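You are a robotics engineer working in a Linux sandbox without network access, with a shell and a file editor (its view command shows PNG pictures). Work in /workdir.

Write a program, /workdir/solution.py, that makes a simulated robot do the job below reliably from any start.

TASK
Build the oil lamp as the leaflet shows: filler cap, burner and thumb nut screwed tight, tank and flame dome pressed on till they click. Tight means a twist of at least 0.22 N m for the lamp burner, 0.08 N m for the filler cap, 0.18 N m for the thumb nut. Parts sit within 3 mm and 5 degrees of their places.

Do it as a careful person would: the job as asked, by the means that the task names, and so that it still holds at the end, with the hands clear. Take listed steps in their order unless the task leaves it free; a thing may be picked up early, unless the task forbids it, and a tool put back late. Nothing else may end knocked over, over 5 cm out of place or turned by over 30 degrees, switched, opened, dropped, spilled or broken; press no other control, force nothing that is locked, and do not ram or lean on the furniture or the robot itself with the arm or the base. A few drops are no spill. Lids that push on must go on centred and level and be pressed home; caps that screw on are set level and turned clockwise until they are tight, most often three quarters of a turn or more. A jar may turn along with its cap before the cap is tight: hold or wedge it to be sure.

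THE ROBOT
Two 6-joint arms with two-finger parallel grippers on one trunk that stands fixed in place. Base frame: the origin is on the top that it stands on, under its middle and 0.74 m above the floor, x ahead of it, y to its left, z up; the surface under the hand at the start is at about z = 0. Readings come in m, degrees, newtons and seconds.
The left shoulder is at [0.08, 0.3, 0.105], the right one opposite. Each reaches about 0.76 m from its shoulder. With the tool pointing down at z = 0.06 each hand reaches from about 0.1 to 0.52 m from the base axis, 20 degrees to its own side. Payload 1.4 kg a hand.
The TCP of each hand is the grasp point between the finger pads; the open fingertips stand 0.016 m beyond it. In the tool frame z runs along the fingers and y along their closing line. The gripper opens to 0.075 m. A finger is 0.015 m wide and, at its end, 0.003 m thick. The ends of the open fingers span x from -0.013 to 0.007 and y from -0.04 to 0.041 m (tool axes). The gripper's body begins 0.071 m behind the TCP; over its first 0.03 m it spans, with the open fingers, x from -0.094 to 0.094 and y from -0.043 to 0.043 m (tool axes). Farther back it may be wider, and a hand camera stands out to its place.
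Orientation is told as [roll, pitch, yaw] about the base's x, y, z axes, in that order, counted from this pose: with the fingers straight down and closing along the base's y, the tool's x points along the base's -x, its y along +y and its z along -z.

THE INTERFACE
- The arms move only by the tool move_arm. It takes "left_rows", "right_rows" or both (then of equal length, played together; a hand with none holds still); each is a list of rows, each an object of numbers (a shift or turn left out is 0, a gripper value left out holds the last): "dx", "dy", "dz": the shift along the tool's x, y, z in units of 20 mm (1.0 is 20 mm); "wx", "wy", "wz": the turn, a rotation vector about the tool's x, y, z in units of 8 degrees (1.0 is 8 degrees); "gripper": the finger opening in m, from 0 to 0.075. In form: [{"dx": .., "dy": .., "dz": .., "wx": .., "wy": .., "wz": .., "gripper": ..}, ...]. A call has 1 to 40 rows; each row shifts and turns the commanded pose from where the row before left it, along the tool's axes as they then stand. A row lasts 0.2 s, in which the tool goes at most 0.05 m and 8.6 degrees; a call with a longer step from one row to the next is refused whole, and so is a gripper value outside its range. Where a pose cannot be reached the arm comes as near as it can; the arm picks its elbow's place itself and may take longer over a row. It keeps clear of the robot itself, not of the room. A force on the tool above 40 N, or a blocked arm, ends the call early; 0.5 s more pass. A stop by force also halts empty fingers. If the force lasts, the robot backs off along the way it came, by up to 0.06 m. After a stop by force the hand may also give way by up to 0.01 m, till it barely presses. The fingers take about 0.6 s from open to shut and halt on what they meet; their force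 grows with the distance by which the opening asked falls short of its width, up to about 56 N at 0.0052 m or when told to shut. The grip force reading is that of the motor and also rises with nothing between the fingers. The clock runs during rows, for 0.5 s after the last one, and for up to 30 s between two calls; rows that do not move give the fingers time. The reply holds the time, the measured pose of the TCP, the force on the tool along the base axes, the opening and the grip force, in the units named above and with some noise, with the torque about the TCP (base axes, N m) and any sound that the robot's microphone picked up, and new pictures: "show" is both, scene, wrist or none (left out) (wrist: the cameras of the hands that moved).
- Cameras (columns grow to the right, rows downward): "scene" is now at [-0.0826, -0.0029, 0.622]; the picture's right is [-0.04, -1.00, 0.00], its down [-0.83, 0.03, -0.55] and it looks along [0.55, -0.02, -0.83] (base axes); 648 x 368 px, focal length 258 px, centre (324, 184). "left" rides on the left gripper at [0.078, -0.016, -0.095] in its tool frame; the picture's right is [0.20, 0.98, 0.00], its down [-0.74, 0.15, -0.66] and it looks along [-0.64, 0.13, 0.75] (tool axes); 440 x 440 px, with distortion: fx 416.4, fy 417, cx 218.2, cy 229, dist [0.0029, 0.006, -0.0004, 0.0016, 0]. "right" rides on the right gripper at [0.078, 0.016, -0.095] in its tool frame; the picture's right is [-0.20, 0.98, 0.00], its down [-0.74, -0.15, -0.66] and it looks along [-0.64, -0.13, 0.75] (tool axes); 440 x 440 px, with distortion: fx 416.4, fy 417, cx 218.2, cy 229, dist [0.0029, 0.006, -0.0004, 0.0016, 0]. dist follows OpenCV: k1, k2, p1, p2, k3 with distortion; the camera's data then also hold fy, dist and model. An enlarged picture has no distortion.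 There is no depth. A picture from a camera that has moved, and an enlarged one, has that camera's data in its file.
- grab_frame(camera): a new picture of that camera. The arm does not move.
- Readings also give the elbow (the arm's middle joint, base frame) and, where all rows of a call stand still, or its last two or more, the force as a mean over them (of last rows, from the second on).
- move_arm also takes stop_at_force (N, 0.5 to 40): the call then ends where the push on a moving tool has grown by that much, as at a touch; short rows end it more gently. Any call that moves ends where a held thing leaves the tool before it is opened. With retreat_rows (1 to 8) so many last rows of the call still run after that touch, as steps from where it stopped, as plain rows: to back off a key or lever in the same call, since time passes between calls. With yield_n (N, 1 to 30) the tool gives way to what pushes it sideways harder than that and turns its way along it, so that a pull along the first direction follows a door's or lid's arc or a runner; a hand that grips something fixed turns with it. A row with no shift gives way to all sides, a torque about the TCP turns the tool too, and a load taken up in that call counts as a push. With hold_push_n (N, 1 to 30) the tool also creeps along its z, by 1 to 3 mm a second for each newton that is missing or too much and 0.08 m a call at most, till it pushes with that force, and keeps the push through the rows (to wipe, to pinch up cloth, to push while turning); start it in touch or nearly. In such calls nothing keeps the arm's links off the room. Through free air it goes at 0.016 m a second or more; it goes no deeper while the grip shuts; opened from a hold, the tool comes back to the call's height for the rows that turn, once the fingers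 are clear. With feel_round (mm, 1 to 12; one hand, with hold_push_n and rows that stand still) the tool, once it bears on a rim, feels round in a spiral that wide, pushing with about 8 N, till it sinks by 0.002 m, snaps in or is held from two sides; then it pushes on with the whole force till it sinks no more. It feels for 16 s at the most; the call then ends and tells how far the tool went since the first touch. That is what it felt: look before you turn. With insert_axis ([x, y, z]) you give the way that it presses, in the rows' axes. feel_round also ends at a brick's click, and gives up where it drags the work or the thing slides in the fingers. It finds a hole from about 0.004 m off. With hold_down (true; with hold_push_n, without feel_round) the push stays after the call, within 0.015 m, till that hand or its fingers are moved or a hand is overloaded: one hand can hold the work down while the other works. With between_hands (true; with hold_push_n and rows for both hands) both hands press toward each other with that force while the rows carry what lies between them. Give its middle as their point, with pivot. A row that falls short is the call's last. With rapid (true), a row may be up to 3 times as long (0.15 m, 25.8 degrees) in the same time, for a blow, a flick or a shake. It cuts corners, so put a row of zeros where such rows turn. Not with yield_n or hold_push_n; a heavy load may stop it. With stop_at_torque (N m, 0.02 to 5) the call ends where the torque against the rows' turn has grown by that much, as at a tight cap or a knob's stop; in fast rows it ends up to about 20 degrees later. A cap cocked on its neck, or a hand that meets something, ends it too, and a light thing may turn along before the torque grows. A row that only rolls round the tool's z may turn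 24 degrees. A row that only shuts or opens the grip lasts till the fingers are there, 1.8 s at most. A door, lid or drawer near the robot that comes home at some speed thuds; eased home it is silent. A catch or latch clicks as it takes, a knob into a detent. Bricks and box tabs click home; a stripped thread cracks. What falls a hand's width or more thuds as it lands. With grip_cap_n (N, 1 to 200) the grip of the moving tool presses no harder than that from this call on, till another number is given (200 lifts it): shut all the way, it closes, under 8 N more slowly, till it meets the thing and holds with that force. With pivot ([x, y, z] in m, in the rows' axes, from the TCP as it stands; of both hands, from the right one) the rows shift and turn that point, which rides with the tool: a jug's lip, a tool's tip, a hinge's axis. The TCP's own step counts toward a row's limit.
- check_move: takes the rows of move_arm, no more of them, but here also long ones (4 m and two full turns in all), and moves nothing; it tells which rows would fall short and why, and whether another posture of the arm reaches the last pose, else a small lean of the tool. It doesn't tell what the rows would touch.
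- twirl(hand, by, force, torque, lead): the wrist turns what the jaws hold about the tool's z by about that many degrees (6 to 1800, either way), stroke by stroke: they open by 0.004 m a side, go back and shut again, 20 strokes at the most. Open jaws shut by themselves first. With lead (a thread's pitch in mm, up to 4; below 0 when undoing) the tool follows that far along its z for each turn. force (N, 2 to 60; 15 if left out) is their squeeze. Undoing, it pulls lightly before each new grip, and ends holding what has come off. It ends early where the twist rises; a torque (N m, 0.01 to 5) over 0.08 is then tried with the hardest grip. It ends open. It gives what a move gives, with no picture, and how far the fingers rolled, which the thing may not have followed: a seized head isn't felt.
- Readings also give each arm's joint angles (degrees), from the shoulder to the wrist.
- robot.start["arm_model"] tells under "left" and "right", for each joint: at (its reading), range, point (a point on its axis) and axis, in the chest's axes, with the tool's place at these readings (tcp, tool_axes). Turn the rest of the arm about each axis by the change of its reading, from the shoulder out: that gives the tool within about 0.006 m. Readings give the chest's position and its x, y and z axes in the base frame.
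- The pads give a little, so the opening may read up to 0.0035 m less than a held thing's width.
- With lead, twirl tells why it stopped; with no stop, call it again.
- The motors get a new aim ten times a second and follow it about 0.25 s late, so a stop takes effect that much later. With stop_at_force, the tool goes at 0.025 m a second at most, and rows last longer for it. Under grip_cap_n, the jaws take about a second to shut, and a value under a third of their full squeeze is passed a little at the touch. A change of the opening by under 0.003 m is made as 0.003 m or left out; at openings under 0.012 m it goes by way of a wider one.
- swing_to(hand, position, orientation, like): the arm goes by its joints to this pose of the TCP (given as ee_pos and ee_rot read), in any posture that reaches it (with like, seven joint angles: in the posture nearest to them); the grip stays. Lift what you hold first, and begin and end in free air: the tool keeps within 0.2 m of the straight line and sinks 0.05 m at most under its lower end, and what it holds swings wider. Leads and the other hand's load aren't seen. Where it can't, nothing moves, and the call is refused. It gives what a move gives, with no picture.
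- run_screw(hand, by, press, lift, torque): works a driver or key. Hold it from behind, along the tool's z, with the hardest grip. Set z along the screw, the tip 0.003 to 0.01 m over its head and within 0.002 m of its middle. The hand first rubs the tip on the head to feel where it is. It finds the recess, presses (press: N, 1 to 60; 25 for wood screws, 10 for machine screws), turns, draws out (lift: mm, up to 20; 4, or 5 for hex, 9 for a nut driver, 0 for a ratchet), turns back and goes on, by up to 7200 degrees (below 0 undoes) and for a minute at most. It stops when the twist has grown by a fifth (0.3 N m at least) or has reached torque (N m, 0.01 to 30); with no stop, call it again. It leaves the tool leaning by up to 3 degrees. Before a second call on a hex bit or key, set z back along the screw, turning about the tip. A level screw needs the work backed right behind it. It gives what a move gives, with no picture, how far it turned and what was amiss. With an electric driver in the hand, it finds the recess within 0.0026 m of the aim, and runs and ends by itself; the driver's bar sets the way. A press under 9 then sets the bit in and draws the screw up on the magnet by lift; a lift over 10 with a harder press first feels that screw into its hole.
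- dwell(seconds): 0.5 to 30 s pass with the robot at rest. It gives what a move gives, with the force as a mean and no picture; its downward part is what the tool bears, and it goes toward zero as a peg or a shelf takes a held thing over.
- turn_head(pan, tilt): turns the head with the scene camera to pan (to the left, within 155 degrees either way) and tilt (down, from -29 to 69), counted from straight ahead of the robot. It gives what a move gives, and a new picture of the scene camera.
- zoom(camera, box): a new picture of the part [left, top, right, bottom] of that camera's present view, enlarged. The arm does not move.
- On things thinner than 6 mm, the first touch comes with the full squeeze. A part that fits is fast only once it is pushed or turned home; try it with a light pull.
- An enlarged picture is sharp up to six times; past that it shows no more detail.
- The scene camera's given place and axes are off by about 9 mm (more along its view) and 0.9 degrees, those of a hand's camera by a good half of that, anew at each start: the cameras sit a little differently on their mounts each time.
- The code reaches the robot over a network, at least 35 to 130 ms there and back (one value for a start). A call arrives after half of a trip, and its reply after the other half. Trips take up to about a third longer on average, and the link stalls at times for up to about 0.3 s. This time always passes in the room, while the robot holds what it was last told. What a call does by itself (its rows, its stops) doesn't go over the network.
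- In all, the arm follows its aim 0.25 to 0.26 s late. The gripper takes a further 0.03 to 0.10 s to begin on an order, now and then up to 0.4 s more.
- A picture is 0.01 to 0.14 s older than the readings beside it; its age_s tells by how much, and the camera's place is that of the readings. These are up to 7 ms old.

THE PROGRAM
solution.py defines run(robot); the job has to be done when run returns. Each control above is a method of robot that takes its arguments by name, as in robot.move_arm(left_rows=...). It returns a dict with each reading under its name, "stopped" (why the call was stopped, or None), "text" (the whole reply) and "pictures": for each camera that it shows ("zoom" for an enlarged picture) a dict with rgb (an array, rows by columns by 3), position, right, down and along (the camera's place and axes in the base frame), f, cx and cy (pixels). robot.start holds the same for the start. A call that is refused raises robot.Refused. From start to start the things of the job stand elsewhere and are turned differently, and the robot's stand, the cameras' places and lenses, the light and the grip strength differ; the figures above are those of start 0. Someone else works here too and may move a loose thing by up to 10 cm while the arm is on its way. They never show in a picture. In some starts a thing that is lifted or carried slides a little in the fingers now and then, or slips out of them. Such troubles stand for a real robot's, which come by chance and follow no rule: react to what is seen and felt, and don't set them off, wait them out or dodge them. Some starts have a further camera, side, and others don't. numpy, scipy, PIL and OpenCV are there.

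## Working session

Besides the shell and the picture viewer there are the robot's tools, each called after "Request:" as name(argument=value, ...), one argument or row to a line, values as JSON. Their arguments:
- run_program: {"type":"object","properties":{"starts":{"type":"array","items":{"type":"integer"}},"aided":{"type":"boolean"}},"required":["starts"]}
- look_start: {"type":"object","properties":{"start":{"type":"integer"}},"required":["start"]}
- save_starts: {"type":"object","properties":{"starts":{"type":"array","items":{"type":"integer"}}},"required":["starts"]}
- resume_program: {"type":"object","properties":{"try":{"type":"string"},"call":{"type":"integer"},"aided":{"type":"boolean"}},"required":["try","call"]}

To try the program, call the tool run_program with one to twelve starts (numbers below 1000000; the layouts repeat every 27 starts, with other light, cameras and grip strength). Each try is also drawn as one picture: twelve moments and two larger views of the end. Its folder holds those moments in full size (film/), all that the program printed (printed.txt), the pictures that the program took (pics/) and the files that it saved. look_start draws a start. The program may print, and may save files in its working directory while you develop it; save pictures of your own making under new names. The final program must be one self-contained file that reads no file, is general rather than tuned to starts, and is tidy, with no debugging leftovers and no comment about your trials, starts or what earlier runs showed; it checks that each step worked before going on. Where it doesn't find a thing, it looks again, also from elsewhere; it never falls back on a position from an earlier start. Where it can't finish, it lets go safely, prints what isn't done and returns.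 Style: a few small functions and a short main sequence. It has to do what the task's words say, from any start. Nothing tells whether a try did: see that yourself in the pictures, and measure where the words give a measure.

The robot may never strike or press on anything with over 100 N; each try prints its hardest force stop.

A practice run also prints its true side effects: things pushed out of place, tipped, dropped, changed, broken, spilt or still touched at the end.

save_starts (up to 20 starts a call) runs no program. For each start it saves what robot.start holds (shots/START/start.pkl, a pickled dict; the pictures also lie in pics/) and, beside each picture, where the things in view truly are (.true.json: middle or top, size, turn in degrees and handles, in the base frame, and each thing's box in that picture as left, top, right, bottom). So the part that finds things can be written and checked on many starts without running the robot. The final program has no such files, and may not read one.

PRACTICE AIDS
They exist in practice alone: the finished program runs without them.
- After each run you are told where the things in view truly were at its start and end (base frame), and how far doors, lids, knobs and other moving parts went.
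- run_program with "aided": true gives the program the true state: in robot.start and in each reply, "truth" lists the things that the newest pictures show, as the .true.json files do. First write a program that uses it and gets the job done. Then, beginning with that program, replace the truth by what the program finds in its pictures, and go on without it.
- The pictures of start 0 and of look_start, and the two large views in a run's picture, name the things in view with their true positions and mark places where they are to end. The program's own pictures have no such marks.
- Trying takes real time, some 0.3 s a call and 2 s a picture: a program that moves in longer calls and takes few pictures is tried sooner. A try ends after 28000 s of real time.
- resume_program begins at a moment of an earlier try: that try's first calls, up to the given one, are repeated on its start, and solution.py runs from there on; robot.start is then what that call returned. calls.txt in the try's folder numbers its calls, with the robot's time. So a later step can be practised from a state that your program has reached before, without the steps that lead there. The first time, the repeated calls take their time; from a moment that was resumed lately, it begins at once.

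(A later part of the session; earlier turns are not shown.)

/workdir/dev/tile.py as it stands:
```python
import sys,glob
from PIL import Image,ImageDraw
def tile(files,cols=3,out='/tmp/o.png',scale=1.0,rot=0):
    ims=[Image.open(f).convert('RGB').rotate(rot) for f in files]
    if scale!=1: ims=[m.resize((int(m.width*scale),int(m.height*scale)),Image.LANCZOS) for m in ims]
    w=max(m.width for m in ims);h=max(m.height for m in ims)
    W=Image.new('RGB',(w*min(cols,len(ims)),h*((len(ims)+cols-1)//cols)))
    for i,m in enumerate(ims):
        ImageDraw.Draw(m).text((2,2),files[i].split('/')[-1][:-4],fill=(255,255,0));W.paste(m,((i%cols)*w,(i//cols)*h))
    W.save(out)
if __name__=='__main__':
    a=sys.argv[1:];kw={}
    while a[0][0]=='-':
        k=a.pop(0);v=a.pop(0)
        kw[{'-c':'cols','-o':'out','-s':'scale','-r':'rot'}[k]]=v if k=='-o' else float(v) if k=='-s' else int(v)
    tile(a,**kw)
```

View /workdir/runs/031_start25/film.png

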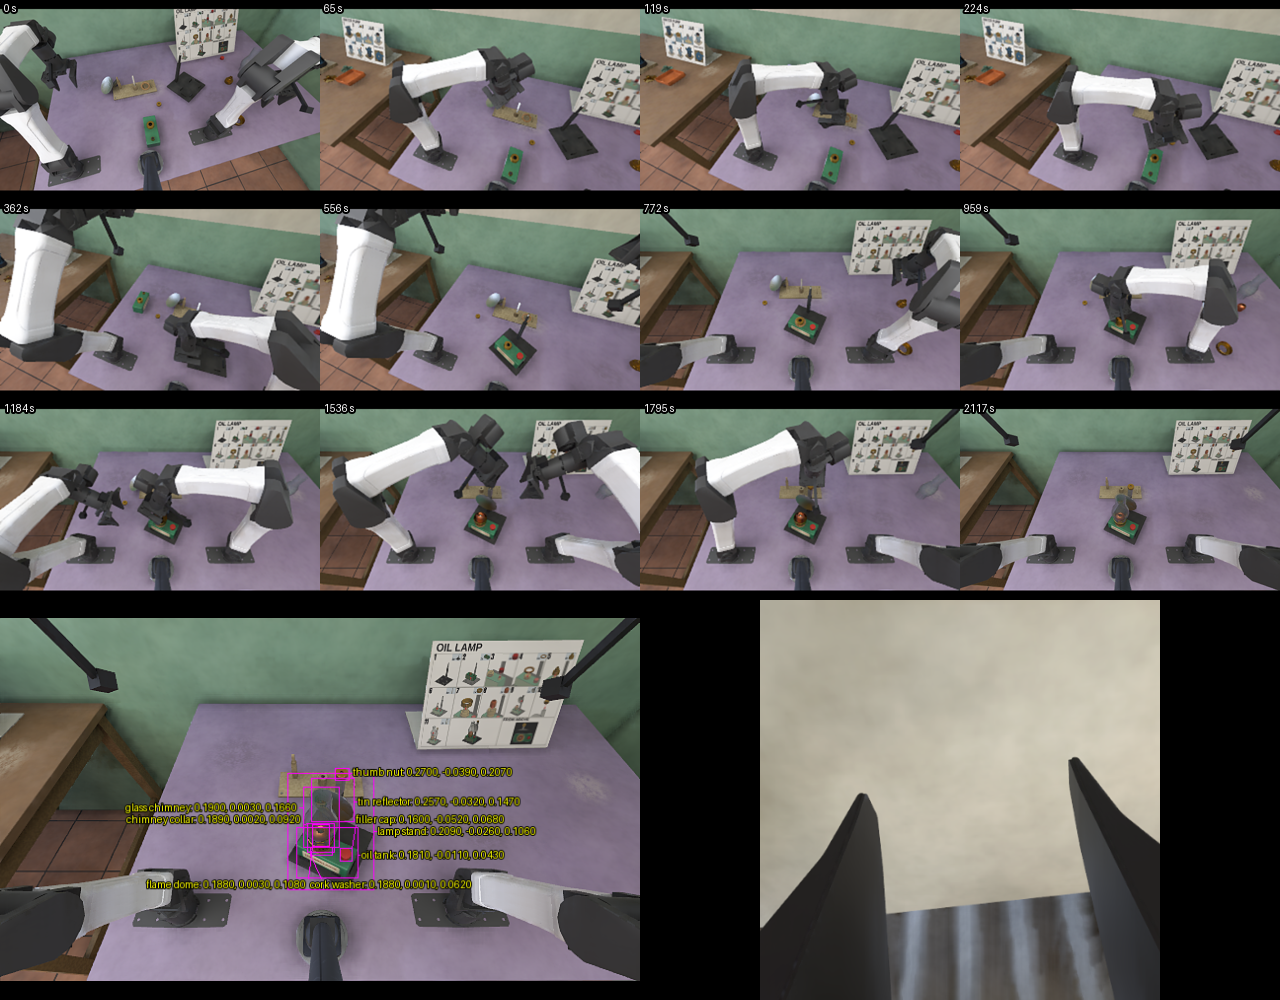

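```bash
cd /workdir; cat dev/tr.sh; grep -n '^!!' runs/031_start{25,43,44,50}/trace.txt | cut -c1-150
```

```text
#!/bin/bash
# usage: tr.sh run fromPattern [maxlines] : the trace without plain moves and good looks
awk -v pat="$2" '$0~pat{p=1} p' /workdir/runs/$1/trace.txt | grep -v "^     dq" | awk '!/^#/ || /stop_at|stopped|heard|hold_push|reach/' | awk '!/ look /||/MISS/' | sed "s/{'grip_cap_n': /{c/; s/'stop_at_/'/; s/fingers [0-9.\/]*, //; s/  */ /g; s/ sd \[.*//; s/ p \[[^]]*\]//" | cut -c1-${4:-170} | head -${3:-80}
runs/031_start25/trace.txt:323:!! cap: the right arm was stopped: stopped in row 3 (right hand): the force on the tool passed its limit at 41 N (the r
runs/031_start25/trace.txt:1026:!! nut: the nut has shifted in the grip
runs/031_start25/trace.txt:1056:!! nut: the nut is not where it was
runs/031_start25/trace.txt:1401:!! chimney: the lamp is built
runs/031_start43/trace.txt:182:!! cap: the right arm was stopped: out of reach
runs/031_start43/trace.txt:279:!! cap: the right arm was stopped: out of reach
runs/031_start43/trace.txt:1366:!! chimney: the lamp is built
runs/031_start44/trace.txt:924:!! nut: the nut is not where it was
runs/031_start44/trace.txt:1307:!! chimney: the lamp is built
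runs/031_start50/trace.txt:618:!! collar: the collar is not where it was
runs/031_start50/trace.txt:750:!! collar: a pose is out of reach
runs/031_start50/trace.txt:1273:!! chimney: the lamp is built
```

```bash
cd /workdir; f(){ sed -n "$2,$3p" runs/$1/trace.txt | sed "s/{'grip_cap_n': /{c/; s/'stop_at_/'/; s/fingers [0-9.\/]*, //; s/  */ /g" | cut -c1-${4:-190}; echo ------; }; f 031_start25 295 335; f 031_start25 1005 1062
```

```text
 < push 14.4 8 rel [ 0. -0.2 4.6] lean 0.8 yaw -111 
 #281 look R: tank 0.77/0.4, cap 0.61/9.6, stand 0.56/0.2, nut 0.67/0.7 
 #282 look L: tank 0.46/0.4, cap 0.57/3.6, burner 0.51/0.3, dome 0.76/0.2, chimney 0.74/0.1 
 < measure rel [-1.6 -0.6 -6.8] lean 2.5 yaw -111 
#284 t514 L n24 p [334.8 234.7 470.4] F [-0.1 -0.1 -1.6] M [0.02, -0.02, 0.04] g69.8/0 
#285 t516 L n8 p [341.1 290.7 526.7] F [-0.4 -0.2 -1.4] M [0.01, -0.05, 0.01] g69.8/0 
#286 t522 R n20 {'torque': 0.19} p [157.9 -57.4 83.9] F [ 0.9 -0.3 1.5] M [-0.09, -0.03, 0.04] g23.6/26 
#287 t523 R n1 p [158. -57.5 83.9] F [ 0.6 -0.9 1.9] M [0.0, 0.03, 0.02] g23.6/26 
 < stroke (4.0, 0.19) (False, 71) level -7.10 off 1.0 -6.8 2.5 
#288 t524 R n1 {c200} p [158. -57.8 83.8] F [-0.1 0.3 0.6] M [0.0, 0.01, -0.04] g36.6/0 
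#289 t526 R n4 p [156.6 -59.9 78.5] F [-2.3 -3.3 17.8] M [0.33, 0.19, 0.05] g36.3/0 
 #290 look R: tank 0.40/0.6, cap 0.63/0.6, stand 0.61/0.4, washer 0.70/0.7, reflector 0.44/0.6 
#291 t528 R n3 {'force': 20} p [157.1 -60.8 75.1] F [-5.7 -5. 27.4] M [0.15, 0.11, -0.05] g36.3/0 
#292 t529 R n3 {'force': 20} p [157.1 -60.3 75.3] F [-5.7 -7.6 29.2] M [0.51, 0.18, 0.14] g36.0/0 
#293 t530 R n3 {'force': 20} p [157.3 -60.9 74.6] F [-6.5 -8.1 30.4] M [0.55, 0.18, 0.11] g36.0/0 
#294 t531 R n3 {'force': 20} p [157. -61.2 74.2] F [-6.1 -6. 29.2] M [0.22, 0.16, 0.0] g36.0/0 
#295 t533 R n3 {'force': 20} p [157.5 -60.8 74.1] F [ -7.4 -10.1 32.5] M [0.55, 0.19, 0.08] g36.0/0 
#296 t535 R n1 {c30} p [157.9 -58.8 74.4] F [-6.6 -9. 31.6] M [0.44, 0.09, -0.06] g23.9/25 
 < regrip () None level -6.62 off 0.3 -6.6 0.4 
#297 t536 R n4 {'torque': 0.19} p [158.1 -58. 78.6] F [-4.5 -7.5 30.3] M [0.17, 0.07, -0.22] g23.9/27 stopped in row 4: the torque grew by the amount asked
#298 t537 R n1 p [158.1 -58. 78.6] F [-3.1 -1.4 15.8] M [0.15, 0.03, -0.19] g23.9/27 
 < stroke (4.0, 0.19) (True, 3) level -6.64 off 0.3 -6.6 0.4 
#299 t538 R n1 {c200} p [159. -62.8 78.9] F [-2.4 -3.3 16.6] M [0.29, 0.05, 0.01] g36.6/0 
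#300 t539 R n4 p [159.1 -62.8 76.2] F [-2.7 -4.2 21.2] M [0.3, 0.11, 0.0] g36.3/0 
 #301 look R: cap 0.74/2.3, stand 0.62/0.9, washer 0.65/3.9, reflector 0.43/0.6 MISS tank
#302 t541 R n3 {'force': 20} p [158.2 -63.6 73.8] F [-4.1 -9.2 31.3] M [0.53, 0.17, 0.16] g36.0/0 
#303 t542 R n3 {'force': 20} p [156.8 -63.2 73.7] F [-2.8 -9.6 32.4] M [0.54, 0.14, 0.14] g36.0/0 
#304 t544 R n3 {'force': 20} p [158.6 -62.2 79.2] F [ -4.4 -11.8 38.4] M [0.37, 0.11, 0.03] g36.6/0 | stopped in row 3: the force on the tool passed its limit at 41 N (the readings are from 
!! cap: the right arm was stopped: stopped in row 3 (right hand): the force on the tool passed its limit at 41 N (the readings are from after the stop); the commanded pose is now the measure
> recover (real 683s)
#305 t544 L n1 p [340.7 291.2 527.5] F [-0.2 0.7 -1.2] M [-0.03, -0.01, 0.03] g69.8/0 
#306 t546 L n1 {c200} p [340.9 291.6 527.4] F [ 0.1 -0.3 0.6] M [0.0, -0.03, -0.03] g74.7/0 
#307 t546 R n1 p [158.7 -62.3 79.1] F [-1. -3.7 17.1] M [0.29, 0.08, 0.05] g36.6/0 
#308 t547 R n1 {c200} p [160.3 -68.7 79.6] F [-1.3 -4.4 18.7] M [0.44, 0.14, 0.03] g51.2/0 
#309 t550 R n7 {'force': 15} p [141.1 -69.7 109.9] F [ 0.2 -0. -1.1] M [0.02, -0.03, 0.01] g51.5/0 
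#311 t556 R n26 p [ 344.5 -210.8 444.6] F [ 0.4 -0.2 -1.1] M [-0.04, 0.05, -0.04] g51.5/0 
#312 t559 R n8 p [ 339.7 -305.2 514.9] F [-0.5 0.5 -1.9] M [0.01, 0.03, -0.03] g51.5/0 
#313 t560 turn_head R n0 {'pan': 0, 'tilt': 55} p [ 339.7 -305.2 515.1] F [-0.3 1.5 -1.4] M [0.02, 0.02, -0.01] g51.5/0 
 #322 bearings scene True stand 0.61/0.2, tank 0.54/0.0, rack 0.42/0.2, cap 0.70/0.1, washer 0.73/0.1, burner 0.54/0.0, wick 0.76/0.1, dome 0.71/0.1, nut 0.63/0.1, chimney 0.56/0.0, reflecto
 survey stand [210,-21,106]; rack [405,7,49]; leaflet [663,-521,131]; cap [161,-48,63]; washer [404,-55,15] L13; burner [328,-542,22]; wick [406,3,59]; collar [87,-455,10]; dome [304,-629,20
> recheck cap (real 711s)
------
 #906 look L: reflector 0.46/0.7, stand 0.45/0.2, nut 0.77/0.1, rack 0.91/0.3, chimney 0.75/0.6 MISS tank
 #907 look R: reflector 0.41/0.3, stand 0.49/0.1, nut 0.59/0.1 MISS tank
 < measure rel [ 0.4 -0.1 15.4] lean 0.1 yaw 145 
#908 t1536 L n7 {'force': 8} p [264.1 -35.4 239.2] F [-0.4 2.7 -2.5] M [-0.04, 0.0, 0.02] g24.8/27 | stopped in row 5: 
#909 t1537 L n1 p [264.6 -36.6 238.7] F [-1.1 1.9 -2.3] M [-0.01, -0.01, -0.04] g24.8/27 
 < push 17.4 8 rel [ 1.7 2. 12.1] lean 0.8 yaw 145 
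 #910 look L: reflector 0.51/0.3, stand 0.66/0.0, nut 0.78/0.1, rack 0.92/1.0, chimney 0.77/0.5 MISS tank
 #911 look R: reflector 0.45/0.1, stand 0.61/0.1, nut 0.58/0.3 MISS tank
 < measure rel [ 1.2 2.1 12.6] lean 1.0 yaw 145 
#912 t1540 L n6 {'force': 14} p [268.3 -42.4 232.2] F [-1. 0.9 9.1] M [0.06, 0.0, -0.03] g24.5/27 
#913 t1541 L n2 p [268.9 -43.7 233.3] F [-1.3 1.9 -1.9] M [-0.07, -0.01, -0.01] g24.5/26 
 < push 14.6 14 rel [5.9 9.8 7.2] lean 3.4 yaw 146 
 #914 look L: reflector 0.47/0.3, stand 0.54/0.1, chimney 0.75/1.8 MISS tank nut
 #915 look R: reflector 0.45/0.3, stand 0.65/0.1 MISS tank nut
 < measure rel [6.1 9.7 7.4] lean 3.4 yaw 145 
#917 t1548 R n23 p [ 130.1 -107.1 229.3] F [-0. 0.1 1. ] M [0.03, 0.0, 0.02] g74.7/0 
#918 t1550 R n8 p [110.7 -93.4 242.8] F [0.2 0.7 1.1] M [0.0, 0.03, 0.03] g74.7/0 
#919 t1552 L n4 {'force': 12} p [264.5 -36.7 239.6] F [-0.9 1.1 -2. ] M [-0.02, -0.02, 0.02] g24.5/27 
 #920 look L: reflector 0.45/1.1, stand 0.47/0.1, rack 0.94/0.4, chimney 0.79/0.7 MISS tank nut
 #921 look R: reflector 0.60/0.6, stand 0.51/0.2 MISS tank nut
 < measure rel [ 2.4 1. 13.9] lean 0.2 yaw 145 
!! nut: the nut has shifted in the grip
> recover (real 2007s)
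#922 t1554 L n1 p [264.4 -36.6 239.6] F [-0.6 0.8 -1.7] M [-0.04, -0.05, 0.01] g24.5/26 
#923 t1557 L n8 {'force': 15} p [262.8 -34.3 296.9] F [-1.5 1.9 -3. ] M [-0.01, -0.01, -0.02] g24.5/27 
#924 t1558 R n1 p [110.7 -93.5 242.5] F [0.4 1.3 0.5] M [0.0, 0.03, 0.04] g74.7/0 
#925 t1559 R n1 {c200} p [110.7 -93.6 242.5] F [0.3 0.5 0.7] M [0.04, 0.0, 0.03] g74.7/0 
#926 t1561 R n4 {'force': 15} p [ 97.2 -102.9 251.6] F [ 1.1 0.3 -0.8] M [-0.01, 0.03, 0.02] g74.7/0 
#928 t1566 L n23 p [357.6 258.6 496.1] F [ 0.6 -0.4 0.2] M [0.03, 0.02, -0.03] g24.5/26 
#929 t1568 L n8 p [336.9 291.9 523.9] F [-0.1 0.3 0.8] M [0.06, 0.04, -0.01] g24.5/26 
#931 t1574 R n25 p [ 333.2 -257.7 474. ] F [-0.5 0.1 -0.6] M [0.03, 0.07, 0.01] g74.7/0 
#932 t1577 R n8 p [ 337.1 -306.4 511.7] F [-0.1 0.7 -0.6] M [0.01, 0.06, -0.01] g74.7/0 
#933 t1578 turn_head R n0 {'pan': 0, 'tilt': 55} p [ 337.2 -306.4 511.9] F [1. 1.1 1.5] M [0.02, 0.01, -0.07] g74.7/0 
 #942 bearings scene True stand 0.62/0.1, tank 0.55/0.0, rack 0.53/0.2, cap 0.72/0.1, washer 0.53/0.0, wick 0.61/0.0, collar 0.54/0.0, dome 0.66/0.1, chimney 0.55/0.1, reflector 0.62/0.1
 survey stand [210,-21,106]; rack [405,7,48]; leaflet [663,-521,131]; nut [354,299,514] L53; chimney [391,-677,80]
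 #943 look L: fingers 0.85/0.0 MISS nut
> mount nut (real 2054s)
> unload left (real 2054s)
> lay_down left (real 2054s)
#946 t1590 L n22 p [405.3 337.2 125.6] F [ 0.4 -0.4 0.4] M [0.01, 0.04, -0.02] g24.5/27 
#947 t1592 L n8 p [372.8 343.5 67.4] F [-0.6 -0.2 0.7] M [0.0, 0.06, -0.09] g24.5/26 
 #948 look L: nut 0.75/0.3 
#949 t1595 L n5 p [373.5 340.6 41. ] F [-0.2 -0.4 0.5] M [-0.02, 0.05, 0.03] g24.5/27 
#950 t1596 L n3 {'force': 20} p [373.3 342. 37.7] F [-1.5 -0.6 -0.6] M [-0.02, 0.02, 0.01] g24.5/26 
#951 t1598 L n7 {'force': 8} p [375.2 342.6 24.3] F [-0.2 0.2 1.4] M [-0.02, 0.08, 0.03] g24.5/27 
#952 t1599 L n1 p [375.6 342.5 24.4] F [-1.4 -0.6 -0.4] M [-0.05, 0.02, 0.0] g24.5/26 
> let_go left (real 2072s)
#953 t1600 L n1 {c200} p [376.4 343.4 24.8] F [-1.8 0.1 -0.1] M [-0.04, 0.01, 0.01] g47.4/0 
#954 t1602 L n6 p [356. 340.6 51.7] F [1.5 0.8 0.1] M [-0.01, -0.04, 0.01] g47.4/0 
 #955 look L: fingers 0.82/0.1 MISS nut
 find nut True 1.3s
!! nut: the nut is not where it was
> recover (real 2078s)
#957 t1604 L n1 p [355.8 340.5 51.5] F [1.4 0.6 0.1] M [-0.01, -0.03, 0.03] g47.4/0 
#958 t1605 L n1 {c200} p [355.6 340.1 51.9] F [1.4 0.5 0.1] M [0.0, -0.06, 0.0] g62.3/0 
#959 t1608 L n6 {'force': 15} p [326.6 334.7 79.3] F [ 0.4 -0.1 -1.5] M [0.0, 0.01, 0.02] g62.3/0 
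#960 t1609 R n1 p [ 337.4 -306.5 511.9] F [0.3 0.5 0.1] M [-0.04, 0.06, -0.03] g74.7/0 
#961 t1610 R n1 {c200} p [ 337.4 -306.5 512. ] F [0.1 0.4 0.3] M [0.02, 0.05, -0.03] g74.7/0 
------
```

```bash
cd /workdir/runs/031_start25; python3 ../../dev/tile.py -c 3 -s 0.6 -o /tmp/w/a.png v277.jpg v281.jpg v282.jpg v290.jpg v906.jpg v914.jpg; ls v27[0-9].jpg; f(){ sed -n "$2,$3p" /workdir/runs/$1/trace.txt | sed "s/{'grip_cap_n': /{c/; s/'stop_at_/'/; s/fingers [0-9.\/]*, //; s/  */ /g" | cut -c1-${4:-150}; echo ------; }; f 031_start25 285 295; f 031_start25 998 1005
```

```text
v270.jpg
v272.jpg
v273.jpg
v274.jpg
v275.jpg
v277.jpg
v278.jpg
 < measure rel [-0.3 -0.8 26.3] lean 0.7 yaw -110 
 #274 look R: tank 0.68/0.1, cap 0.56/1.4, stand 0.54/0.1, nut 0.70/0.2 
 #275 look L: tank 0.64/0.0, cap 0.72/1.4, burner 0.58/0.2, dome 0.76/0.1, chimney 0.73/0.1 
 < measure rel [-0.3 -0.8 26.2] lean 0.5 yaw -110 
#276 t504 R n4 {'force': 12} p [165.2 -57. 91.6] F [0.7 1.3 0.5] M [-0.02, 0.04, 0.01] g23.6/27 
 #277 look R: tank 0.72/0.5, cap 0.52/1.5, stand 0.56/0.1, nut 0.71/0.4 
 #278 look L: tank 0.62/0.0, cap 0.67/1.5, burner 0.56/0.2, dome 0.76/0.1, chimney 0.79/0.0 
 < measure rel [ 0. 0.5 12.4] lean 0.5 yaw -111 
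#279 t506 R n6 {'force': 8} p [164.5 -57.1 83.6] F [-1.7 -1.4 1.5] M [-0.07, -0.32, -0.01] g23.6/27 stopped in row 5: 
#280 t507 R n1 p [164.5 -57. 83.6] F [-1.2 -1.2 0.6] M [0.01, -0.01, 0.05] g23.6/26 
 < push 14.4 8 rel [ 0. -0.2 4.6] lean 0.8 yaw -111 
------
 #900 look L: reflector 0.42/1.5, stand 0.50/0.1, nut 0.77/0.2, rack 0.80/0.3, chimney 0.81/0.4 MISS tank
 #901 look R: reflector 0.42/0.5, stand 0.55/0.1, nut 0.59/0.5 MISS tank
 < measure rel [-2. -0. 15.1] lean 0.4 yaw 145 
#902 t1530 L n3 {'force': 20} p [263.3 -35.4 241. ] F [ 0.7 -0.8 0.9] M [-0.01, 0.02, -0.05] g24.8/27 
#903 t1531 L n3 {'force': 20} p [263.6 -35.4 242.3] F [-0.2 0.1 -1.1] M [-0.01, 0.01, 0.0] g24.8/27 
#904 t1532 L n3 {'force': 20} p [263.6 -35.5 242.4] F [ 0.2 -0.5 -0.9] M [0.03, -0.02, -0.02] g24.8/28 
#905 t1533 L n3 {'force': 20} p [263.4 -34.7 242.1] F [ 1.5 -2. 1.1] M [0.03, 0.02, -0.05] g24.8/28 
 #906 look L: reflector 0.46/0.7, stand 0.45/0.2, nut 0.77/0.1, rack 0.91/0.3, chimney 0.75/0.6 MISS tank
------
```

View /tmp/w/a.png

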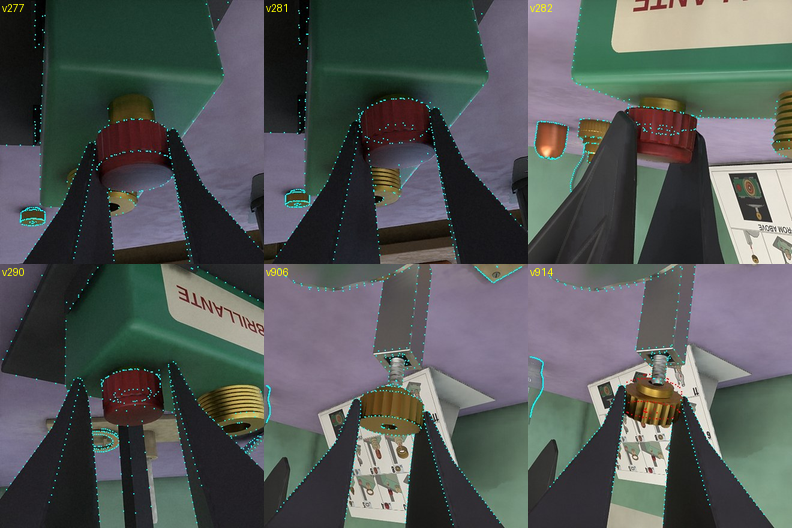

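```bash
cd /workdir; f(){ sed -n "$2,$3p" /workdir/runs/$1/trace.txt | sed "s/{'grip_cap_n': /{c/; s/'stop_at_/'/; s/fingers [0-9.\/]*, //; s/  */ /g; s/ M \[[^]]*\]//" | cut -c1-${4:-170}; echo ------; }; f 031_start43 168 184 330; f 031_start43 268 280 330; f 031_start44 915 926; f 031_start50 606 620; f 031_start50 735 752
```

```text
 ask r w25 f10 t5 a0 0.008 False
 ask r w25 f3 t5 a0 0.008 False
 ask r w25 f3 t15 a0 0.008 False
 ask r w25 f9 t15 a0 0.008 False
 ask r w25 f2 t15 a0 0.008 False
 ask r w25 f10 t15 a0 0.008 False
 ask r w25 f3 t0 a0 0.008 False
 ask r w25 f9 t5 a0 0.008 False
> take cap right w25 f2 t10 a0 (real 356s)
#169 t282 R n1 {c200} p [ 339.4 -305.3 504.7] F [ 0.3 0.1 -0.4] g47.1/0 
#171 t287 R n20 p [ 115.2 -133.3 123.9] F [0.4 0.2 0.4] g47.1/0 
#172 t289 R n8 p [ 67.2 -178.2 78.1] F [1.1 0.8 0.6] g47.1/0 
 #173 look R: cap 0.76/3.3 
#174 t290 R n5 p [ 67. -180. 75.9] F [-0.1 0. 0.5] g47.1/0 right hand out of reach, approached as far as the arm can: row 1 (row 1: the arm would meet the robot's body; short by 0.009 m and 1.0 degrees)
!! cap: the right arm was stopped: out of reach
> recover (real 364s)
#175 t291 L n1 p [337.3 293.6 523.1] F [ 0. -0.6 1. ] g69.7/0 
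------
 ask r w25 f4 t-10 a0 0.008 False
 ask r w25 f3 t20 a0 0.008 False
 ask l w25 f1 t-20 a0 0.008 False
 ask r w25 f12 t-10 a0 0.008 False
 ask l w25 f13 t30 a0 0.008 False
> take cap right w25 f1 t5 a0 (real 440s)
#271 t340 R n1 {c200} p [ 340.7 -303.6 506.2] F [-0.3 -0.1 -0.7] g47.1/0 
#273 t345 R n19 p [ 129.9 -132.5 125.3] F [0.2 0. 0.6] g47.1/0 
#274 t347 R n8 p [ 68.4 -175.9 79.1] F [1. 0.8 0.8] g47.1/0 
 #275 look R: cap 0.75/5.1 
#276 t348 R n6 p [ 68.4 -176.1 75.4] F [-1.4 -0.2 1.4] g47.1/0 right hand out of reach, approached as far as the arm can: row 1 (row 1: the arm would meet the robot's body; short by 0.003 m and 0.0 degrees)
!! cap: the right arm was stopped: out of reach
> recover (real 447s)
------
 #820 bearings right camera False nut 0.67/1.8
> mount nut (real 1859s)
> take nut right w26 f15 t35 a0 (real 1860s)
#821 t1417 R n1 {c200} p [ 314. -444.1 107.7] F [-1. 0.3 -0.1] g47.5/0 
#823 t1421 R n14 p [ 353.3 -462. 71.9] F [-2. -0.1 -0.8] g47.5/0 
 #824 look R: nut 0.75/1.0 
#825 t1423 R n5 p [ 351.9 -482. 49.8] F [0.2 0.4 0.9] g47.5/0 
 #826 look R: fingers 0.82/0.0 MISS nut
 find nut True 1.3s
!! nut: the nut is not where it was
> recover (real 1868s)
#828 t1426 L n1 p [339.8 309.3 526.1] F [-0.5 -0.8 -1. ] g27.0/0 
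------
 ask r w58 f22 t-5 a0 0.008 False
 ask r w58 f0 t-10 a0 0.008 True
 ask r w58 f22 t-10 a0 0.008 False
 ask r w58 f22 t-15 a0 0.008 True
 ask r w58 f23 t-25 a0 0.008 True
 ask r w58 f22 t-20 a0 0.008 True
> take collar left w58 f16 t35 a0 (real 1279s)
#548 t894 L n1 {c200} p [336.8 304.6 506.6] F [ 0.2 0.3 -0.5] g74.8/0 
#550 t900 L n27 p [ 223.1 -153.4 154.6] F [-0.8 0.7 -0.2] g74.8/0 
#551 t902 L n8 p [ 171.1 -161.4 70.7] F [-0.5 1.3 0.1] g74.8/0 
 #552 look L: fingers 0.74/0.1 MISS collar
 find collar True 2.0s
!! collar: the collar is not where it was
> recover (real 1289s)
#554 t906 L n1 p [ 171. -161.4 70.4] F [-0.4 0.7 0.1] g74.8/0 
------
#669 t1043 R n3 {'force': 20} p [285.5 -63.8 111.4] F [2.2 2.1 0.4] g55.9/27 
#670 t1044 R n5 {'force': 8} p [285.1 -64.3 109.3] F [-1.4 -1.6 -0.6] g55.9/26 stopped in row 4: 
#671 t1045 R n1 p [285.1 -64.3 109.3] F [-1.6 -1.7 -0.9] g55.9/26 
 < push 10.8 8 rel [0.8 0.2 6.8] lean 1.1 yaw 172 
 #672 look R: tank 0.97/0.3, burner 0.62/0.3, collar 0.71/0.6, stand 0.52/0.0, rack 0.44/0.2, cap 0.92/0.1, washer 0.55/0.0, wick 0.71/0.0 
 #673 look L: tank 0.87/0.1, burner 0.60/0.2, collar 0.63/0.7, cap 0.72/0.1, washer 0.59/0.1, wick 0.76/0.0 
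 < measure rel [-0.3 0.6 7. ] lean 5.2 yaw 171 
#674 t1048 R n5 {'force': 14} p [283.6 -65.3 105.7] F [ 2.4 2.6 11.9] g55.7/28 stopped in row 5: 
#675 t1049 R n1 p [283.6 -65.3 105.7] F [0. 0.1 3.1] g55.7/28 
 < push 9.0 14 rel [ 1.5 -0.1 3.4] lean 5.2 yaw 171 
 #676 look R: tank 0.97/0.1, burner 0.68/0.1, collar 0.77/0.4, stand 0.56/0.1, rack 0.46/0.2, cap 0.95/0.1, washer 0.56/0.0, wick 0.77/0.1 
 #677 look L: tank 0.85/0.1, burner 0.58/0.2, collar 0.49/0.7, cap 0.82/0.2, washer 0.57/0.1 
 < measure rel [1. 0.1 3.9] lean 9.4 yaw 171 
#679 t1055 L n15 p [271. 127. 136.3] F [ 0.8 -0.7 0.7] g74.8/0 
#680 t1058 L n11 p [295.3 115.5 122.9] F [0.1 0.2 0.2] g74.8/0 
!! collar: a pose is out of reach
> recover (real 1505s)
#681 t1059 L n1 p [295.5 115.4 122.9] F [ 1.4 -0.4 0.8] g74.8/0 
------
```

```bash
cd /workdir; f(){ sed -n "$2,$3p" /workdir/runs/$1/trace.txt | grep -v ' ask ' | sed "s/{'grip_cap_n': /{c/; s/'stop_at_/'/; s/fingers [0-9.\/]*, //; s/  */ /g; s/ M \[[^]]*\]//" | cut -c1-${4:-150}; echo ------; }; f 031_start50 716 735;  f 031_start50 752 830 | grep -v '^#.*/0 *$'; grep -h '< push' runs/0{28,30,31}_start*/trace.txt | awk '{print $4}' | sort | uniq -c
```

```text
#652 t1024 R n3 {'force': 20} p [284.4 -62.5 111.5] F [-1.6 -2. -1.1] g55.9/26 
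#653 t1025 R n3 {'force': 20} p [285.2 -62. 111.6] F [-2.3 -2. -1.2] g55.9/26 
#654 t1026 R n3 {'force': 20} p [285.5 -62.3 112.1] F [-2. -1.9 -1.4] g55.9/27 
#655 t1027 R n3 {'force': 20} p [284.4 -63.3 111.3] F [0.5 0.5 0.3] g55.9/26 
 #656 look R: tank 0.93/0.6, burner 0.59/0.6, collar 0.65/0.4, stand 0.48/0.2, rack 0.41/0.3, cap 0.91/0.1, washer 0.51/0.0, wick 0.74/0.0 
 #657 look L: tank 0.87/0.1, burner 0.59/0.3, collar 0.53/0.2, cap 0.70/0.2, washer 0.57/0.1, wick 0.72/0.0 
 < measure rel [ 0.7 -0.7 8.1] lean 0.5 yaw 171 
#658 t1030 R n3 {'force': 20} p [285.1 -63.9 111.3] F [-0.3 -0.1 -0.5] g55.9/26 
#659 t1031 R n3 {'force': 20} p [286. -63.1 112.9] F [-1.5 -1.6 -0.7] g55.9/26 
#660 t1033 R n3 {'force': 20} p [286. -62.6 112.9] F [-2. -2.2 -1.1] g55.9/27 
#661 t1034 R n3 {'force': 20} p [285.5 -62.6 112.8] F [0.5 0.5 0.4] g55.9/27 
#662 t1035 R n3 {'force': 20} p [285.4 -62.6 112.6] F [0.3 0.5 0.6] g55.9/26 
 #663 look R: tank 0.95/0.0, burner 0.66/0.3, collar 0.67/0.2, stand 0.51/0.0, rack 0.46/0.2, cap 0.95/0.1, washer 0.51/0.0, wick 0.68/0.0 
 #664 look L: tank 0.84/0.2, burner 0.58/0.3, collar 0.62/0.6, cap 0.77/0.2, washer 0.60/0.0, wick 0.69/0.0 
 < measure rel [-0.6 -0.6 9.9] lean 0.8 yaw 172 
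#665 t1038 R n3 {'force': 20} p [285.8 -62.4 111.3] F [1.9 2.1 0.5] g55.9/27 
#666 t1039 R n3 {'force': 20} p [285.2 -63.2 111.2] F [2.2 2.5 0.3] g55.9/27 
#667 t1040 R n3 {'force': 20} p [286.2 -63.9 111.2] F [2.3 2.4 0.6] g55.9/27 
#668 t1041 R n3 {'force': 20} p [286.2 -64. 111.2] F [2. 2.1 0.3] g55.9/26 
#669 t1043 R n3 {'force': 20} p [285.5 -63.8 111.4] F [2.2 2.1 0.4] g55.9/27 
------
#684 t1063 R n1 p [283.6 -65.8 105.9] F [-2.3 -1.7 2.4] g55.7/28 
#685 t1065 R n4 {'force': 15} p [282.5 -67.2 124.5] F [-2. -2.1 -1.3] g55.7/27 
#690 t1078 R n29 p [ 324.2 -231.6 474.1] F [-0.7 0.3 0.1] g55.7/28 
#691 t1081 R n8 p [ 338. -289.9 511.9] F [0.2 0.5 0.7] g55.7/28 
#692 t1082 turn_head R n0 {'pan': 0, 'tilt': 55} p [ 338. -290.3 512.9] F [ 0.4 -0.2 -2.3] g55.7/28 
 #701 bearings scene True stand 0.68/0.1, tank 0.74/0.0, rack 0.62/0.1, cap 0.70/0.1, washer 0.63/0.0, burner 0.44/0.1, wick 0.67/0.1, dome 0.71/0.1, 
 survey stand [312,-96,105]; rack [416,93,48]; leaflet [616,-314,131]; collar [348,-298,517] L103; dome [420,-351,19]; nut [451,-586,7]; chimney [416,
 #702 look R: collar 0.76/0.1 
> mount collar (real 1548s)
#704 t1096 R n34 p [295.2 -66.6 207.8] F [-0.1 -0.4 0.1] g55.7/28 
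#705 t1098 R n8 p [287.3 -67.7 154.4] F [-0.3 -0.4 0.1] g55.7/28 
 #706 look R: collar 0.72/0.0, stand 0.82/0.7, tank 0.78/0.2, cap 0.60/0.4, washer 0.80/0.1, burner 0.50/0.2, wick 0.60/0.2 
 #710 look R: tank 0.79/0.4, burner 0.62/0.1, collar 0.72/0.0, stand 0.81/0.1, cap 0.46/0.1, washer 0.73/0.1, wick 0.65/0.1 
 #711 look L: tank 0.61/2.4, burner 0.53/0.6, collar 0.64/0.4, stand 0.57/0.4, cap 0.80/0.1, washer 0.63/0.1, wick 0.63/0.0, nut 0.41/1.2, chimney 0.4
 < measure rel [ 1.1 0.2 54.3] lean 0.5 yaw -90 
#712 t1110 R n3 {'force': 12} p [288.1 -65.7 146.5] F [0.3 0.1 0.2] g55.7/28 
 #713 look R: tank 0.80/0.8, burner 0.61/0.2, collar 0.68/0.2, stand 0.82/0.1, cap 0.46/0.1, washer 0.76/0.0, wick 0.72/0.1 
 #714 look L: tank 0.83/0.4, burner 0.51/0.2, collar 0.72/0.2, stand 0.56/0.1, cap 0.84/0.1, washer 0.64/0.0, wick 0.60/0.0, nut 0.47/0.1, chimney 0.4
 < measure rel [-0.5 0.5 46.3] lean 0.0 yaw -90 
 #715 look R: tank 0.81/0.0, burner 0.62/0.0, collar 0.68/0.2, stand 0.78/0.0, cap 0.45/0.1, washer 0.75/0.1, wick 0.76/0.0 
 #716 look L: tank 0.82/0.1, burner 0.50/0.1, collar 0.74/0.2, stand 0.56/0.1, cap 0.82/0.1, washer 0.63/0.0, wick 0.62/0.0, nut 0.42/0.1, chimney 0.4
 < measure rel [-0.5 0.5 46.2] lean 0.2 yaw -90 
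#717 t1116 R n6 {'force': 12} p [286.9 -64.4 109.4] F [-0.1 -0.4 1. ] g55.7/28 
 #718 look R: tank 0.74/0.4, burner 0.63/0.1, collar 0.65/0.1, stand 0.81/0.0, cap 0.41/0.1, washer 0.61/0.0, wick 0.58/0.0 
 #719 look L: tank 0.80/0.1, burner 0.59/0.0, collar 0.60/0.1, stand 0.60/0.0, cap 0.74/0.1, washer 0.47/0.0, wick 0.65/0.1, nut 0.38/0.1, chimney 0.3
 < measure rel [-0.6 -0.9 9.4] lean 0.2 yaw -90 
#720 t1119 R n3 {'force': 20} p [287.7 -67. 107.4] F [ 0.3 1.2 -0. ] g55.7/28 
#721 t1120 R n3 {'force': 20} p [287.9 -66.6 108.5] F [ 0.5 1. -0.9] g55.7/27 
#722 t1121 R n3 {'force': 20} p [287.7 -66.2 108.6] F [ 0.1 0. -1.2] g55.7/28 
#723 t1122 R n3 {'force': 20} p [287.3 -65.3 109. ] F [-0.4 -0.1 -1. ] g55.7/28 
 #724 look R: tank 0.82/0.4, burner 0.59/0.1, collar 0.61/0.1, stand 0.76/0.1, cap 0.44/0.1, washer 0.57/0.1, wick 0.70/0.0 
 #725 look L: tank 0.83/0.4, burner 0.59/0.1, collar 0.61/0.5, stand 0.59/0.0, cap 0.72/0.1, washer 0.48/0.0, wick 0.68/0.1, nut 0.40/0.1, chimney 0.3
 < measure rel [-0.2 -0.7 8.6] lean 0.2 yaw -90 
#726 t1125 R n3 {'force': 20} p [287.6 -65.2 109.3] F [-0.2 0.1 -1. ] g55.7/28 
#727 t1127 R n3 {'force': 20} p [288.1 -65.7 109.6] F [ 0.4 1.2 -0.3] g55.7/27 
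#728 t1128 R n3 {'force': 20} p [287.7 -66. 109.2] F [ 0.7 1.9 -0.1] g55.7/27 
 #729 look R: tank 0.83/0.6, burner 0.64/0.2, collar 0.65/0.2, stand 0.76/0.1, cap 0.45/0.0, washer 0.58/0.0, wick 0.68/0.0 
 #730 look L: tank 0.82/0.1, burner 0.61/0.1, collar 0.61/0.2, stand 0.58/0.0, cap 0.73/0.1, washer 0.48/0.0, wick 0.71/0.1, nut 0.39/0.1, chimney 0.3
 < measure rel [ 0.1 -0.7 8.6] lean 0.1 yaw -90 
#731 t1131 R n3 {'force': 20} p [288.7 -66.7 109.3] F [ 0. 0.8 -0.9] g55.7/28 
#732 t1132 R n3 {'force': 20} p [288.7 -66.7 109.4] F [-0.2 0.7 -0.8] g55.7/27 
#733 t1133 R n3 {'force': 20} p [288.8 -66.7 109.4] F [ 0. 0.8 -0.5] g55.7/28 
#734 t1134 R n3 {'force': 20} p [288.6 -66.4 109.5] F [ 0.4 0.6 -0.8] g55.7/28 
#735 t1136 R n5 {'force': 8} p [287.8 -67.3 100.5] F [-0.3 1.7 4.9] g55.7/28 
#736 t1137 R n1 p [287.6 -67.2 100.9] F [0.5 1. 2.3] g55.7/28 
 < push 11.0 8 rel [0.9 0. 0.5] lean 0.2 yaw -90 
> let_go right burner (real 1619s)
 #739 look R: tank 0.83/1.0, burner 0.60/0.2, collar 0.70/1.0, stand 0.83/0.1, cap 0.54/0.1, wick 0.58/0.1 
 #740 look L: tank 0.74/1.9, burner 0.62/0.3, collar 0.57/0.6, stand 0.57/0.5, cap 0.71/0.5, washer 0.62/0.2, wick 0.56/0.1, chimney 0.38/0.2 
 < finish rel [0.8 0.4 0.1] lean 0.3 yaw -0 
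== built collar True t1140 real 1625 cpu 170
 #748 bearings right camera True dome 0.69/0.1, chimney 0.59/0.0
> mount dome (real 1639s)
> take dome right w36 f18 t25 a0 (real 1645s)
 #757 look R: dome 0.85/1.0, nut 0.44/1.3, chimney 0.61/0.2 
 #759 look R: dome 0.83/1.5, nut 0.41/1.5, chimney 0.64/0.2 
------
      3 10.5
     36 14
     38 36
    180 8
```

```bash
cd /workdir; for s in 25 26 42 43 44 50; do echo "== $s"; awk '/> mount (cap|burner|nut)/{printf "\n%s: ", $3} /< stroke/{gsub(/[(),]/,""); printf "%s%s@%s ", ($5=="True"?"STOP":""), $6, $8} /< regrip/{printf "[%s] ", $6}' runs/031_start$s/trace.txt | cut -c1-700; echo; done
```

```text
== 25

cap: 71@-7.10 [-6.62] STOP3@-6.64 
cap: 114@3.53 [3.72] 156@3.07 [2.83] 114@2.36 48@2.16 [1.96] 160@1.29 [1.05] STOP55@0.82 STOP0@0.82 
burner: 59@4.82 [5.11] 120@4.61 [4.66] 120@4.16 [4.15] 120@3.66 [3.55] 120@3.05 [3.03] 120@2.53 [2.53] 120@2.03 [1.93] 120@1.43 [1.44] 120@0.94 [0.96] STOP70@0.67 STOP1@0.67 
nut: 
nut: 
nut: 54@7.26 [7.47] 107@7.02 [6.94] 107@6.49 [6.62] 101@6.20 [6.34] 107@5.89 [5.93] 107@5.49 [5.71] 107@5.26 [5.31] 107@4.86 [4.93] 107@4.48 [4.71] 113@4.24 [4.34] 107@3.89 [3.93] 113@3.46 [3.94] 107@3.49 [3.39] 107@2.95 [3.28] 113@2.81 [2.92] 107@2.47 [2.58] 113@2.11 [2.26] 107@1.82 [1.92] 111@1.46 [1.60] 111@1.14 [0.90] STOP72@0.60 STOP2@0.59 

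== 26

cap: 120@3.73 [3.95] 156@3.30 [3.11] 156@2.46 [2.26] 156@1.61 [1.26] STOP136@0.69 STOP4@0.68 
burner: 59@4.72 [4.69] 120@4.19 [4.20] 120@3.70 [3.74] 120@3.24 [3.27] 119@2.77 [2.78] 120@2.28 [2.22] 120@1.72 [1.84] 120@1.34 [1.20] 120@0.70 [0.86] STOP75@0.54 STOP1@0.54 
nut: 47@7.41 [7.72] 101@7.29 [7.37] 101@6.95 [7.02] 101@6.60 [6.78] 101@6.36 [6.51] 95@6.11 [6.18] 95@5.79 [5.81] 100@5.39 [5.59] 101@5.17 [5.27] 101@4.85 [5.04] 101@4.61 [4.69] 101@4.27 [4.41] 101@3.99 [4.05] 101@3.63 [3.97] 101@3.55 [3.57] 107@3.12 [3.32] 101@2.90 [3.05] 101@2.63 [2.79] 101@2.37 [2.50] 101@2.08 [2.10] 107@1.66 [1.51] 107@1.07 [0.99] STOP20@0.91 STOP1@0.90 

== 42

cap: 101@4.04 [4.10] 156@3.45 [3.23] 156@2.58 [2.39] 156@1.73 [1.51] 159@0.85 [0.72] STOP4@0.71 STOP6@0.68 
burner: 53@4.94 [4.88] 120@4.38 [4.38] 120@3.88 [3.88] 120@3.38 [3.32] 120@2.83 [2.85] 120@2.35 [2.40] 120@1.90 [1.88] 120@1.38 [1.43] 120@0.93 [0.90] STOP73@0.59 STOP1@0.59 
nut: 48@7.30 [7.54] 101@7.12 [7.19] 102@6.76 [7.00] 101@6.58 [6.52] 101@6.10 [6.21] 101@5.79 [5.88] 101@5.45 [5.65] 101@5.22 [5.31] 101@4.88 [5.00] 108@4.55 [4.74] 102@4.32 [4.52] 101@4.09 [4.24] 107@3.80 [3.89] 102@3.47 [3.57] 102@3.14 [3.25] 108@2.80 [3.12] 101@2.70 [2.74] 107@2.29 [2.52] 102@2.10 [2.19] 101@1.76 [1.73] 108@1.28 [1.48] STOP86@1.12 [1.37] STOP27@1.25 STOP2@1.24 

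== 43

cap: 
cap: 
cap: [4.81] 108@4.36 [4.17] 102@3.75 [3.53] 108@3.09 [2.92] 101@2.50 [2.27] 102@1.85 [1.79] 108@1.34 [1.22] STOP96@0.82 [0.74] STOP4@0.73 
burner: 53@4.73 [4.80] 119@4.31 [4.29] 119@3.80 [3.83] 119@3.34 [3.42] 120@2.92 [2.85] 120@2.36 [2.32] 119@1.82 [1.86] 123@1.34 [1.39] 119@0.90 [0.85] STOP93@0.46 STOP1@0.46 
nut: 48@7.25 [7.13] 95@6.73 [6.70] 96@6.31 [6.45] 102@6.02 [6.26] 95@5.86 [5.77] 96@5.37 [5.60] 95@5.20 [5.27] 95@4.87 [5.03] 96@4.63 [4.71] 96@4.31 [4.58] 95@4.18 [4.21] 95@3.82 [4.02] 95@3.62 [3.71] 95@3.31 [3.38] 101@2.96 [3.11] 101@2.69 [2.75] 101@2.33 [2.53] 101@2.10 [2.34] 95@1.95 [2.05] 95@1.66 [1.76] 99@1.34 [1.46] 103@1.03 [1.18] 103@0.75 [0.77] STOP11@0.73 STOP2@0.72 

== 44

cap: STOP5@3.58 [4.72] 160@4.05 60@3.80 [3.36] 156@2.71 [2.48] 156@1.83 [1.65] 160@0.99 [0.85] STOP32@0.72 STOP1@0.71 
burner: 60@4.74 [4.78] 120@4.28 [4.22] 120@3.72 [3.72] 120@3.22 [3.20] 120@2.71 [2.77] 114@2.30 [2.20] 114@1.72 [1.75] 120@1.25 [1.27] 120@0.77 [0.74] STOP88@0.37 STOP1@0.36 
nut: 
nut: 60@6.75 [7.33] 107@6.89 [7.30] 108@6.85 [6.53] 107@6.08 [6.34] 108@5.89 [6.32] 107@5.87 [5.79] 108@5.35 [5.48] 107@5.03 [5.13] 108@4.68 [4.90] 107@4.45 [4.69] 114@4.21 [4.38] 108@3.93 [4.09] 107@3.65 [3.67] 107@3.23 [3.46] 113@2.99 [3.09] 107@2.64 [2.90] 114@2.43 [2.63] 107@2.18 [2.22] 107@1.78 [1.92] 108@1.47 [1.56] STOP98@1.15 [1.20] STOP27@1.08 STOP2@1.07 

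== 50

cap: 71@4.06 [4.49] 138@3.92 [3.81] 132@3.26 [3.11] 132@2.56 [2.40] 138@1.82 [1.69] STOP118@1.20 [1.09] STOP2@1.08 
burner: 89@4.72 [4.63] 155@3.98 [4.12] 155@3.47 [3.42] 156@2.77 [2.82] 155@2.17 [2.11] 156@1.46 [1.53] 160@0.86 28@0.75 [0.83] STOP48@0.63 STOP1@0.62 
nut: 54@7.30 [7.45] 108@7.00 [7.08] 108@6.63 [6.58] 107@6.13 [6.43] 107@5.99 [6.08] 107@5.63 [5.68] 114@5.21 [5.44] 113@4.97 [5.12] 107@4.67 [4.77] 113@4.29 [4.48] 107@4.04 [4.17] 113@3.70 [3.82] 107@3.37 [3.51] 113@3.04 [3.18] 113@2.71 [2.89] 107@2.45 [2.53] 113@2.06 [2.18] 113@1.71 [1.88] 111@1.42 [1.69] 111@1.23 [1.25] STOP50@1.04 STOP3@1.02 
```

```bash
cd /workdir; for s in 25 26 42 43 44 50; do echo "== $s"; awk '/> mount (cap|burner|nut)/{printf "\n%s: ", $3} /torque grew/{match($0,/M \[[^]]*\]/); m=substr($0,RSTART+3,RLENGTH-4); split(m,a,","); printf "(%s ->", a[3]; getline; match($0,/M \[[^]]*\]/); m=substr($0,RSTART+3,RLENGTH-4); split(m,a,","); printf "%s) ", a[3]}' runs/031_start$s/trace.txt | grep -v ': $'; echo; done; grep -h "== TW" runs/*/trace.txt | cut -c1-400 | head
```

```text
== 25

cap: ( -0.22 -> -0.19) 
cap: ( -0.07 -> -0.03) ( -0.01 -> 0.01) 
burner: ( -0.08 -> -0.04) ( 0.0 -> 0.01) 
nut: ( -0.18 -> -0.13) ( -0.17 -> -0.13) 

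== 26

cap: ( -0.17 -> -0.14) ( 0.06 -> 0.02) 
burner: ( -0.12 -> -0.11) ( -0.08 -> -0.07) 
nut: ( -0.11 -> -0.05) ( -0.1 -> -0.04) 

== 42

cap: ( -0.17 -> -0.13) ( -0.03 -> -0.07) 
burner: ( -0.13 -> -0.13) ( -0.14 -> -0.15) 
nut: ( -0.17 -> -0.11) ( 0.06 -> 0.06) ( -0.18 -> -0.13) 

== 43

cap: ( -0.12 -> -0.18) ( -0.19 -> -0.09) 
burner: ( -0.42 -> -0.41) ( 0.04 -> 0.01) 
nut: ( -0.16 -> -0.05) ( -0.28 -> -0.1) 

== 44

cap: ( -0.04 -> -0.04) ( -0.02 -> 0.02) ( -0.13 -> -0.07) 
burner: ( -0.2 -> -0.23) ( -0.01 -> -0.01) 
nut: ( -0.33 -> -0.14) ( -0.11 -> -0.06) ( -0.09 -> -0.05) 

== 50

cap: ( -0.18 -> -0.15) ( -0.1 -> -0.02) 
burner: ( -0.17 -> -0.19) ( -0.09 -> -0.06) 
nut: ( -0.16 -> -0.12) ( -0.19 -> -0.06) 

== TW cap 1.5:0.1/0.00 3.0:1.1/0.09 4.5:2.6/0.13 6.0:3.8/0.13 7.5:5.5/0.16 9.0:6.7/0.17 10.5:8.3/0.19 12.0:9.9/0.20 13.5:11.4/0.19 15.0:12.8/0.15 16.5:14.4/0.21 18.0:15.6/0.20 19.5:16.2/0.36 21.0:17.5/0.37 22.5:18.6/0.38
== TW burner 1.5:0.1/0.02 3.0:0.2/0.28 4.5:0.6/0.44 6.0:1.6/0.52 7.5:2.8/0.63 9.0:4.0/0.65 10.5:5.1/0.70 12.0:6.5/0.73 13.5:7.7/0.81 15.0:8.8/0.86 16.5:11.0/0.75 18.0:12.1/0.82 19.5:13.7/0.81 21.0:15.7/0.68 22.5:17.4/0.67
```

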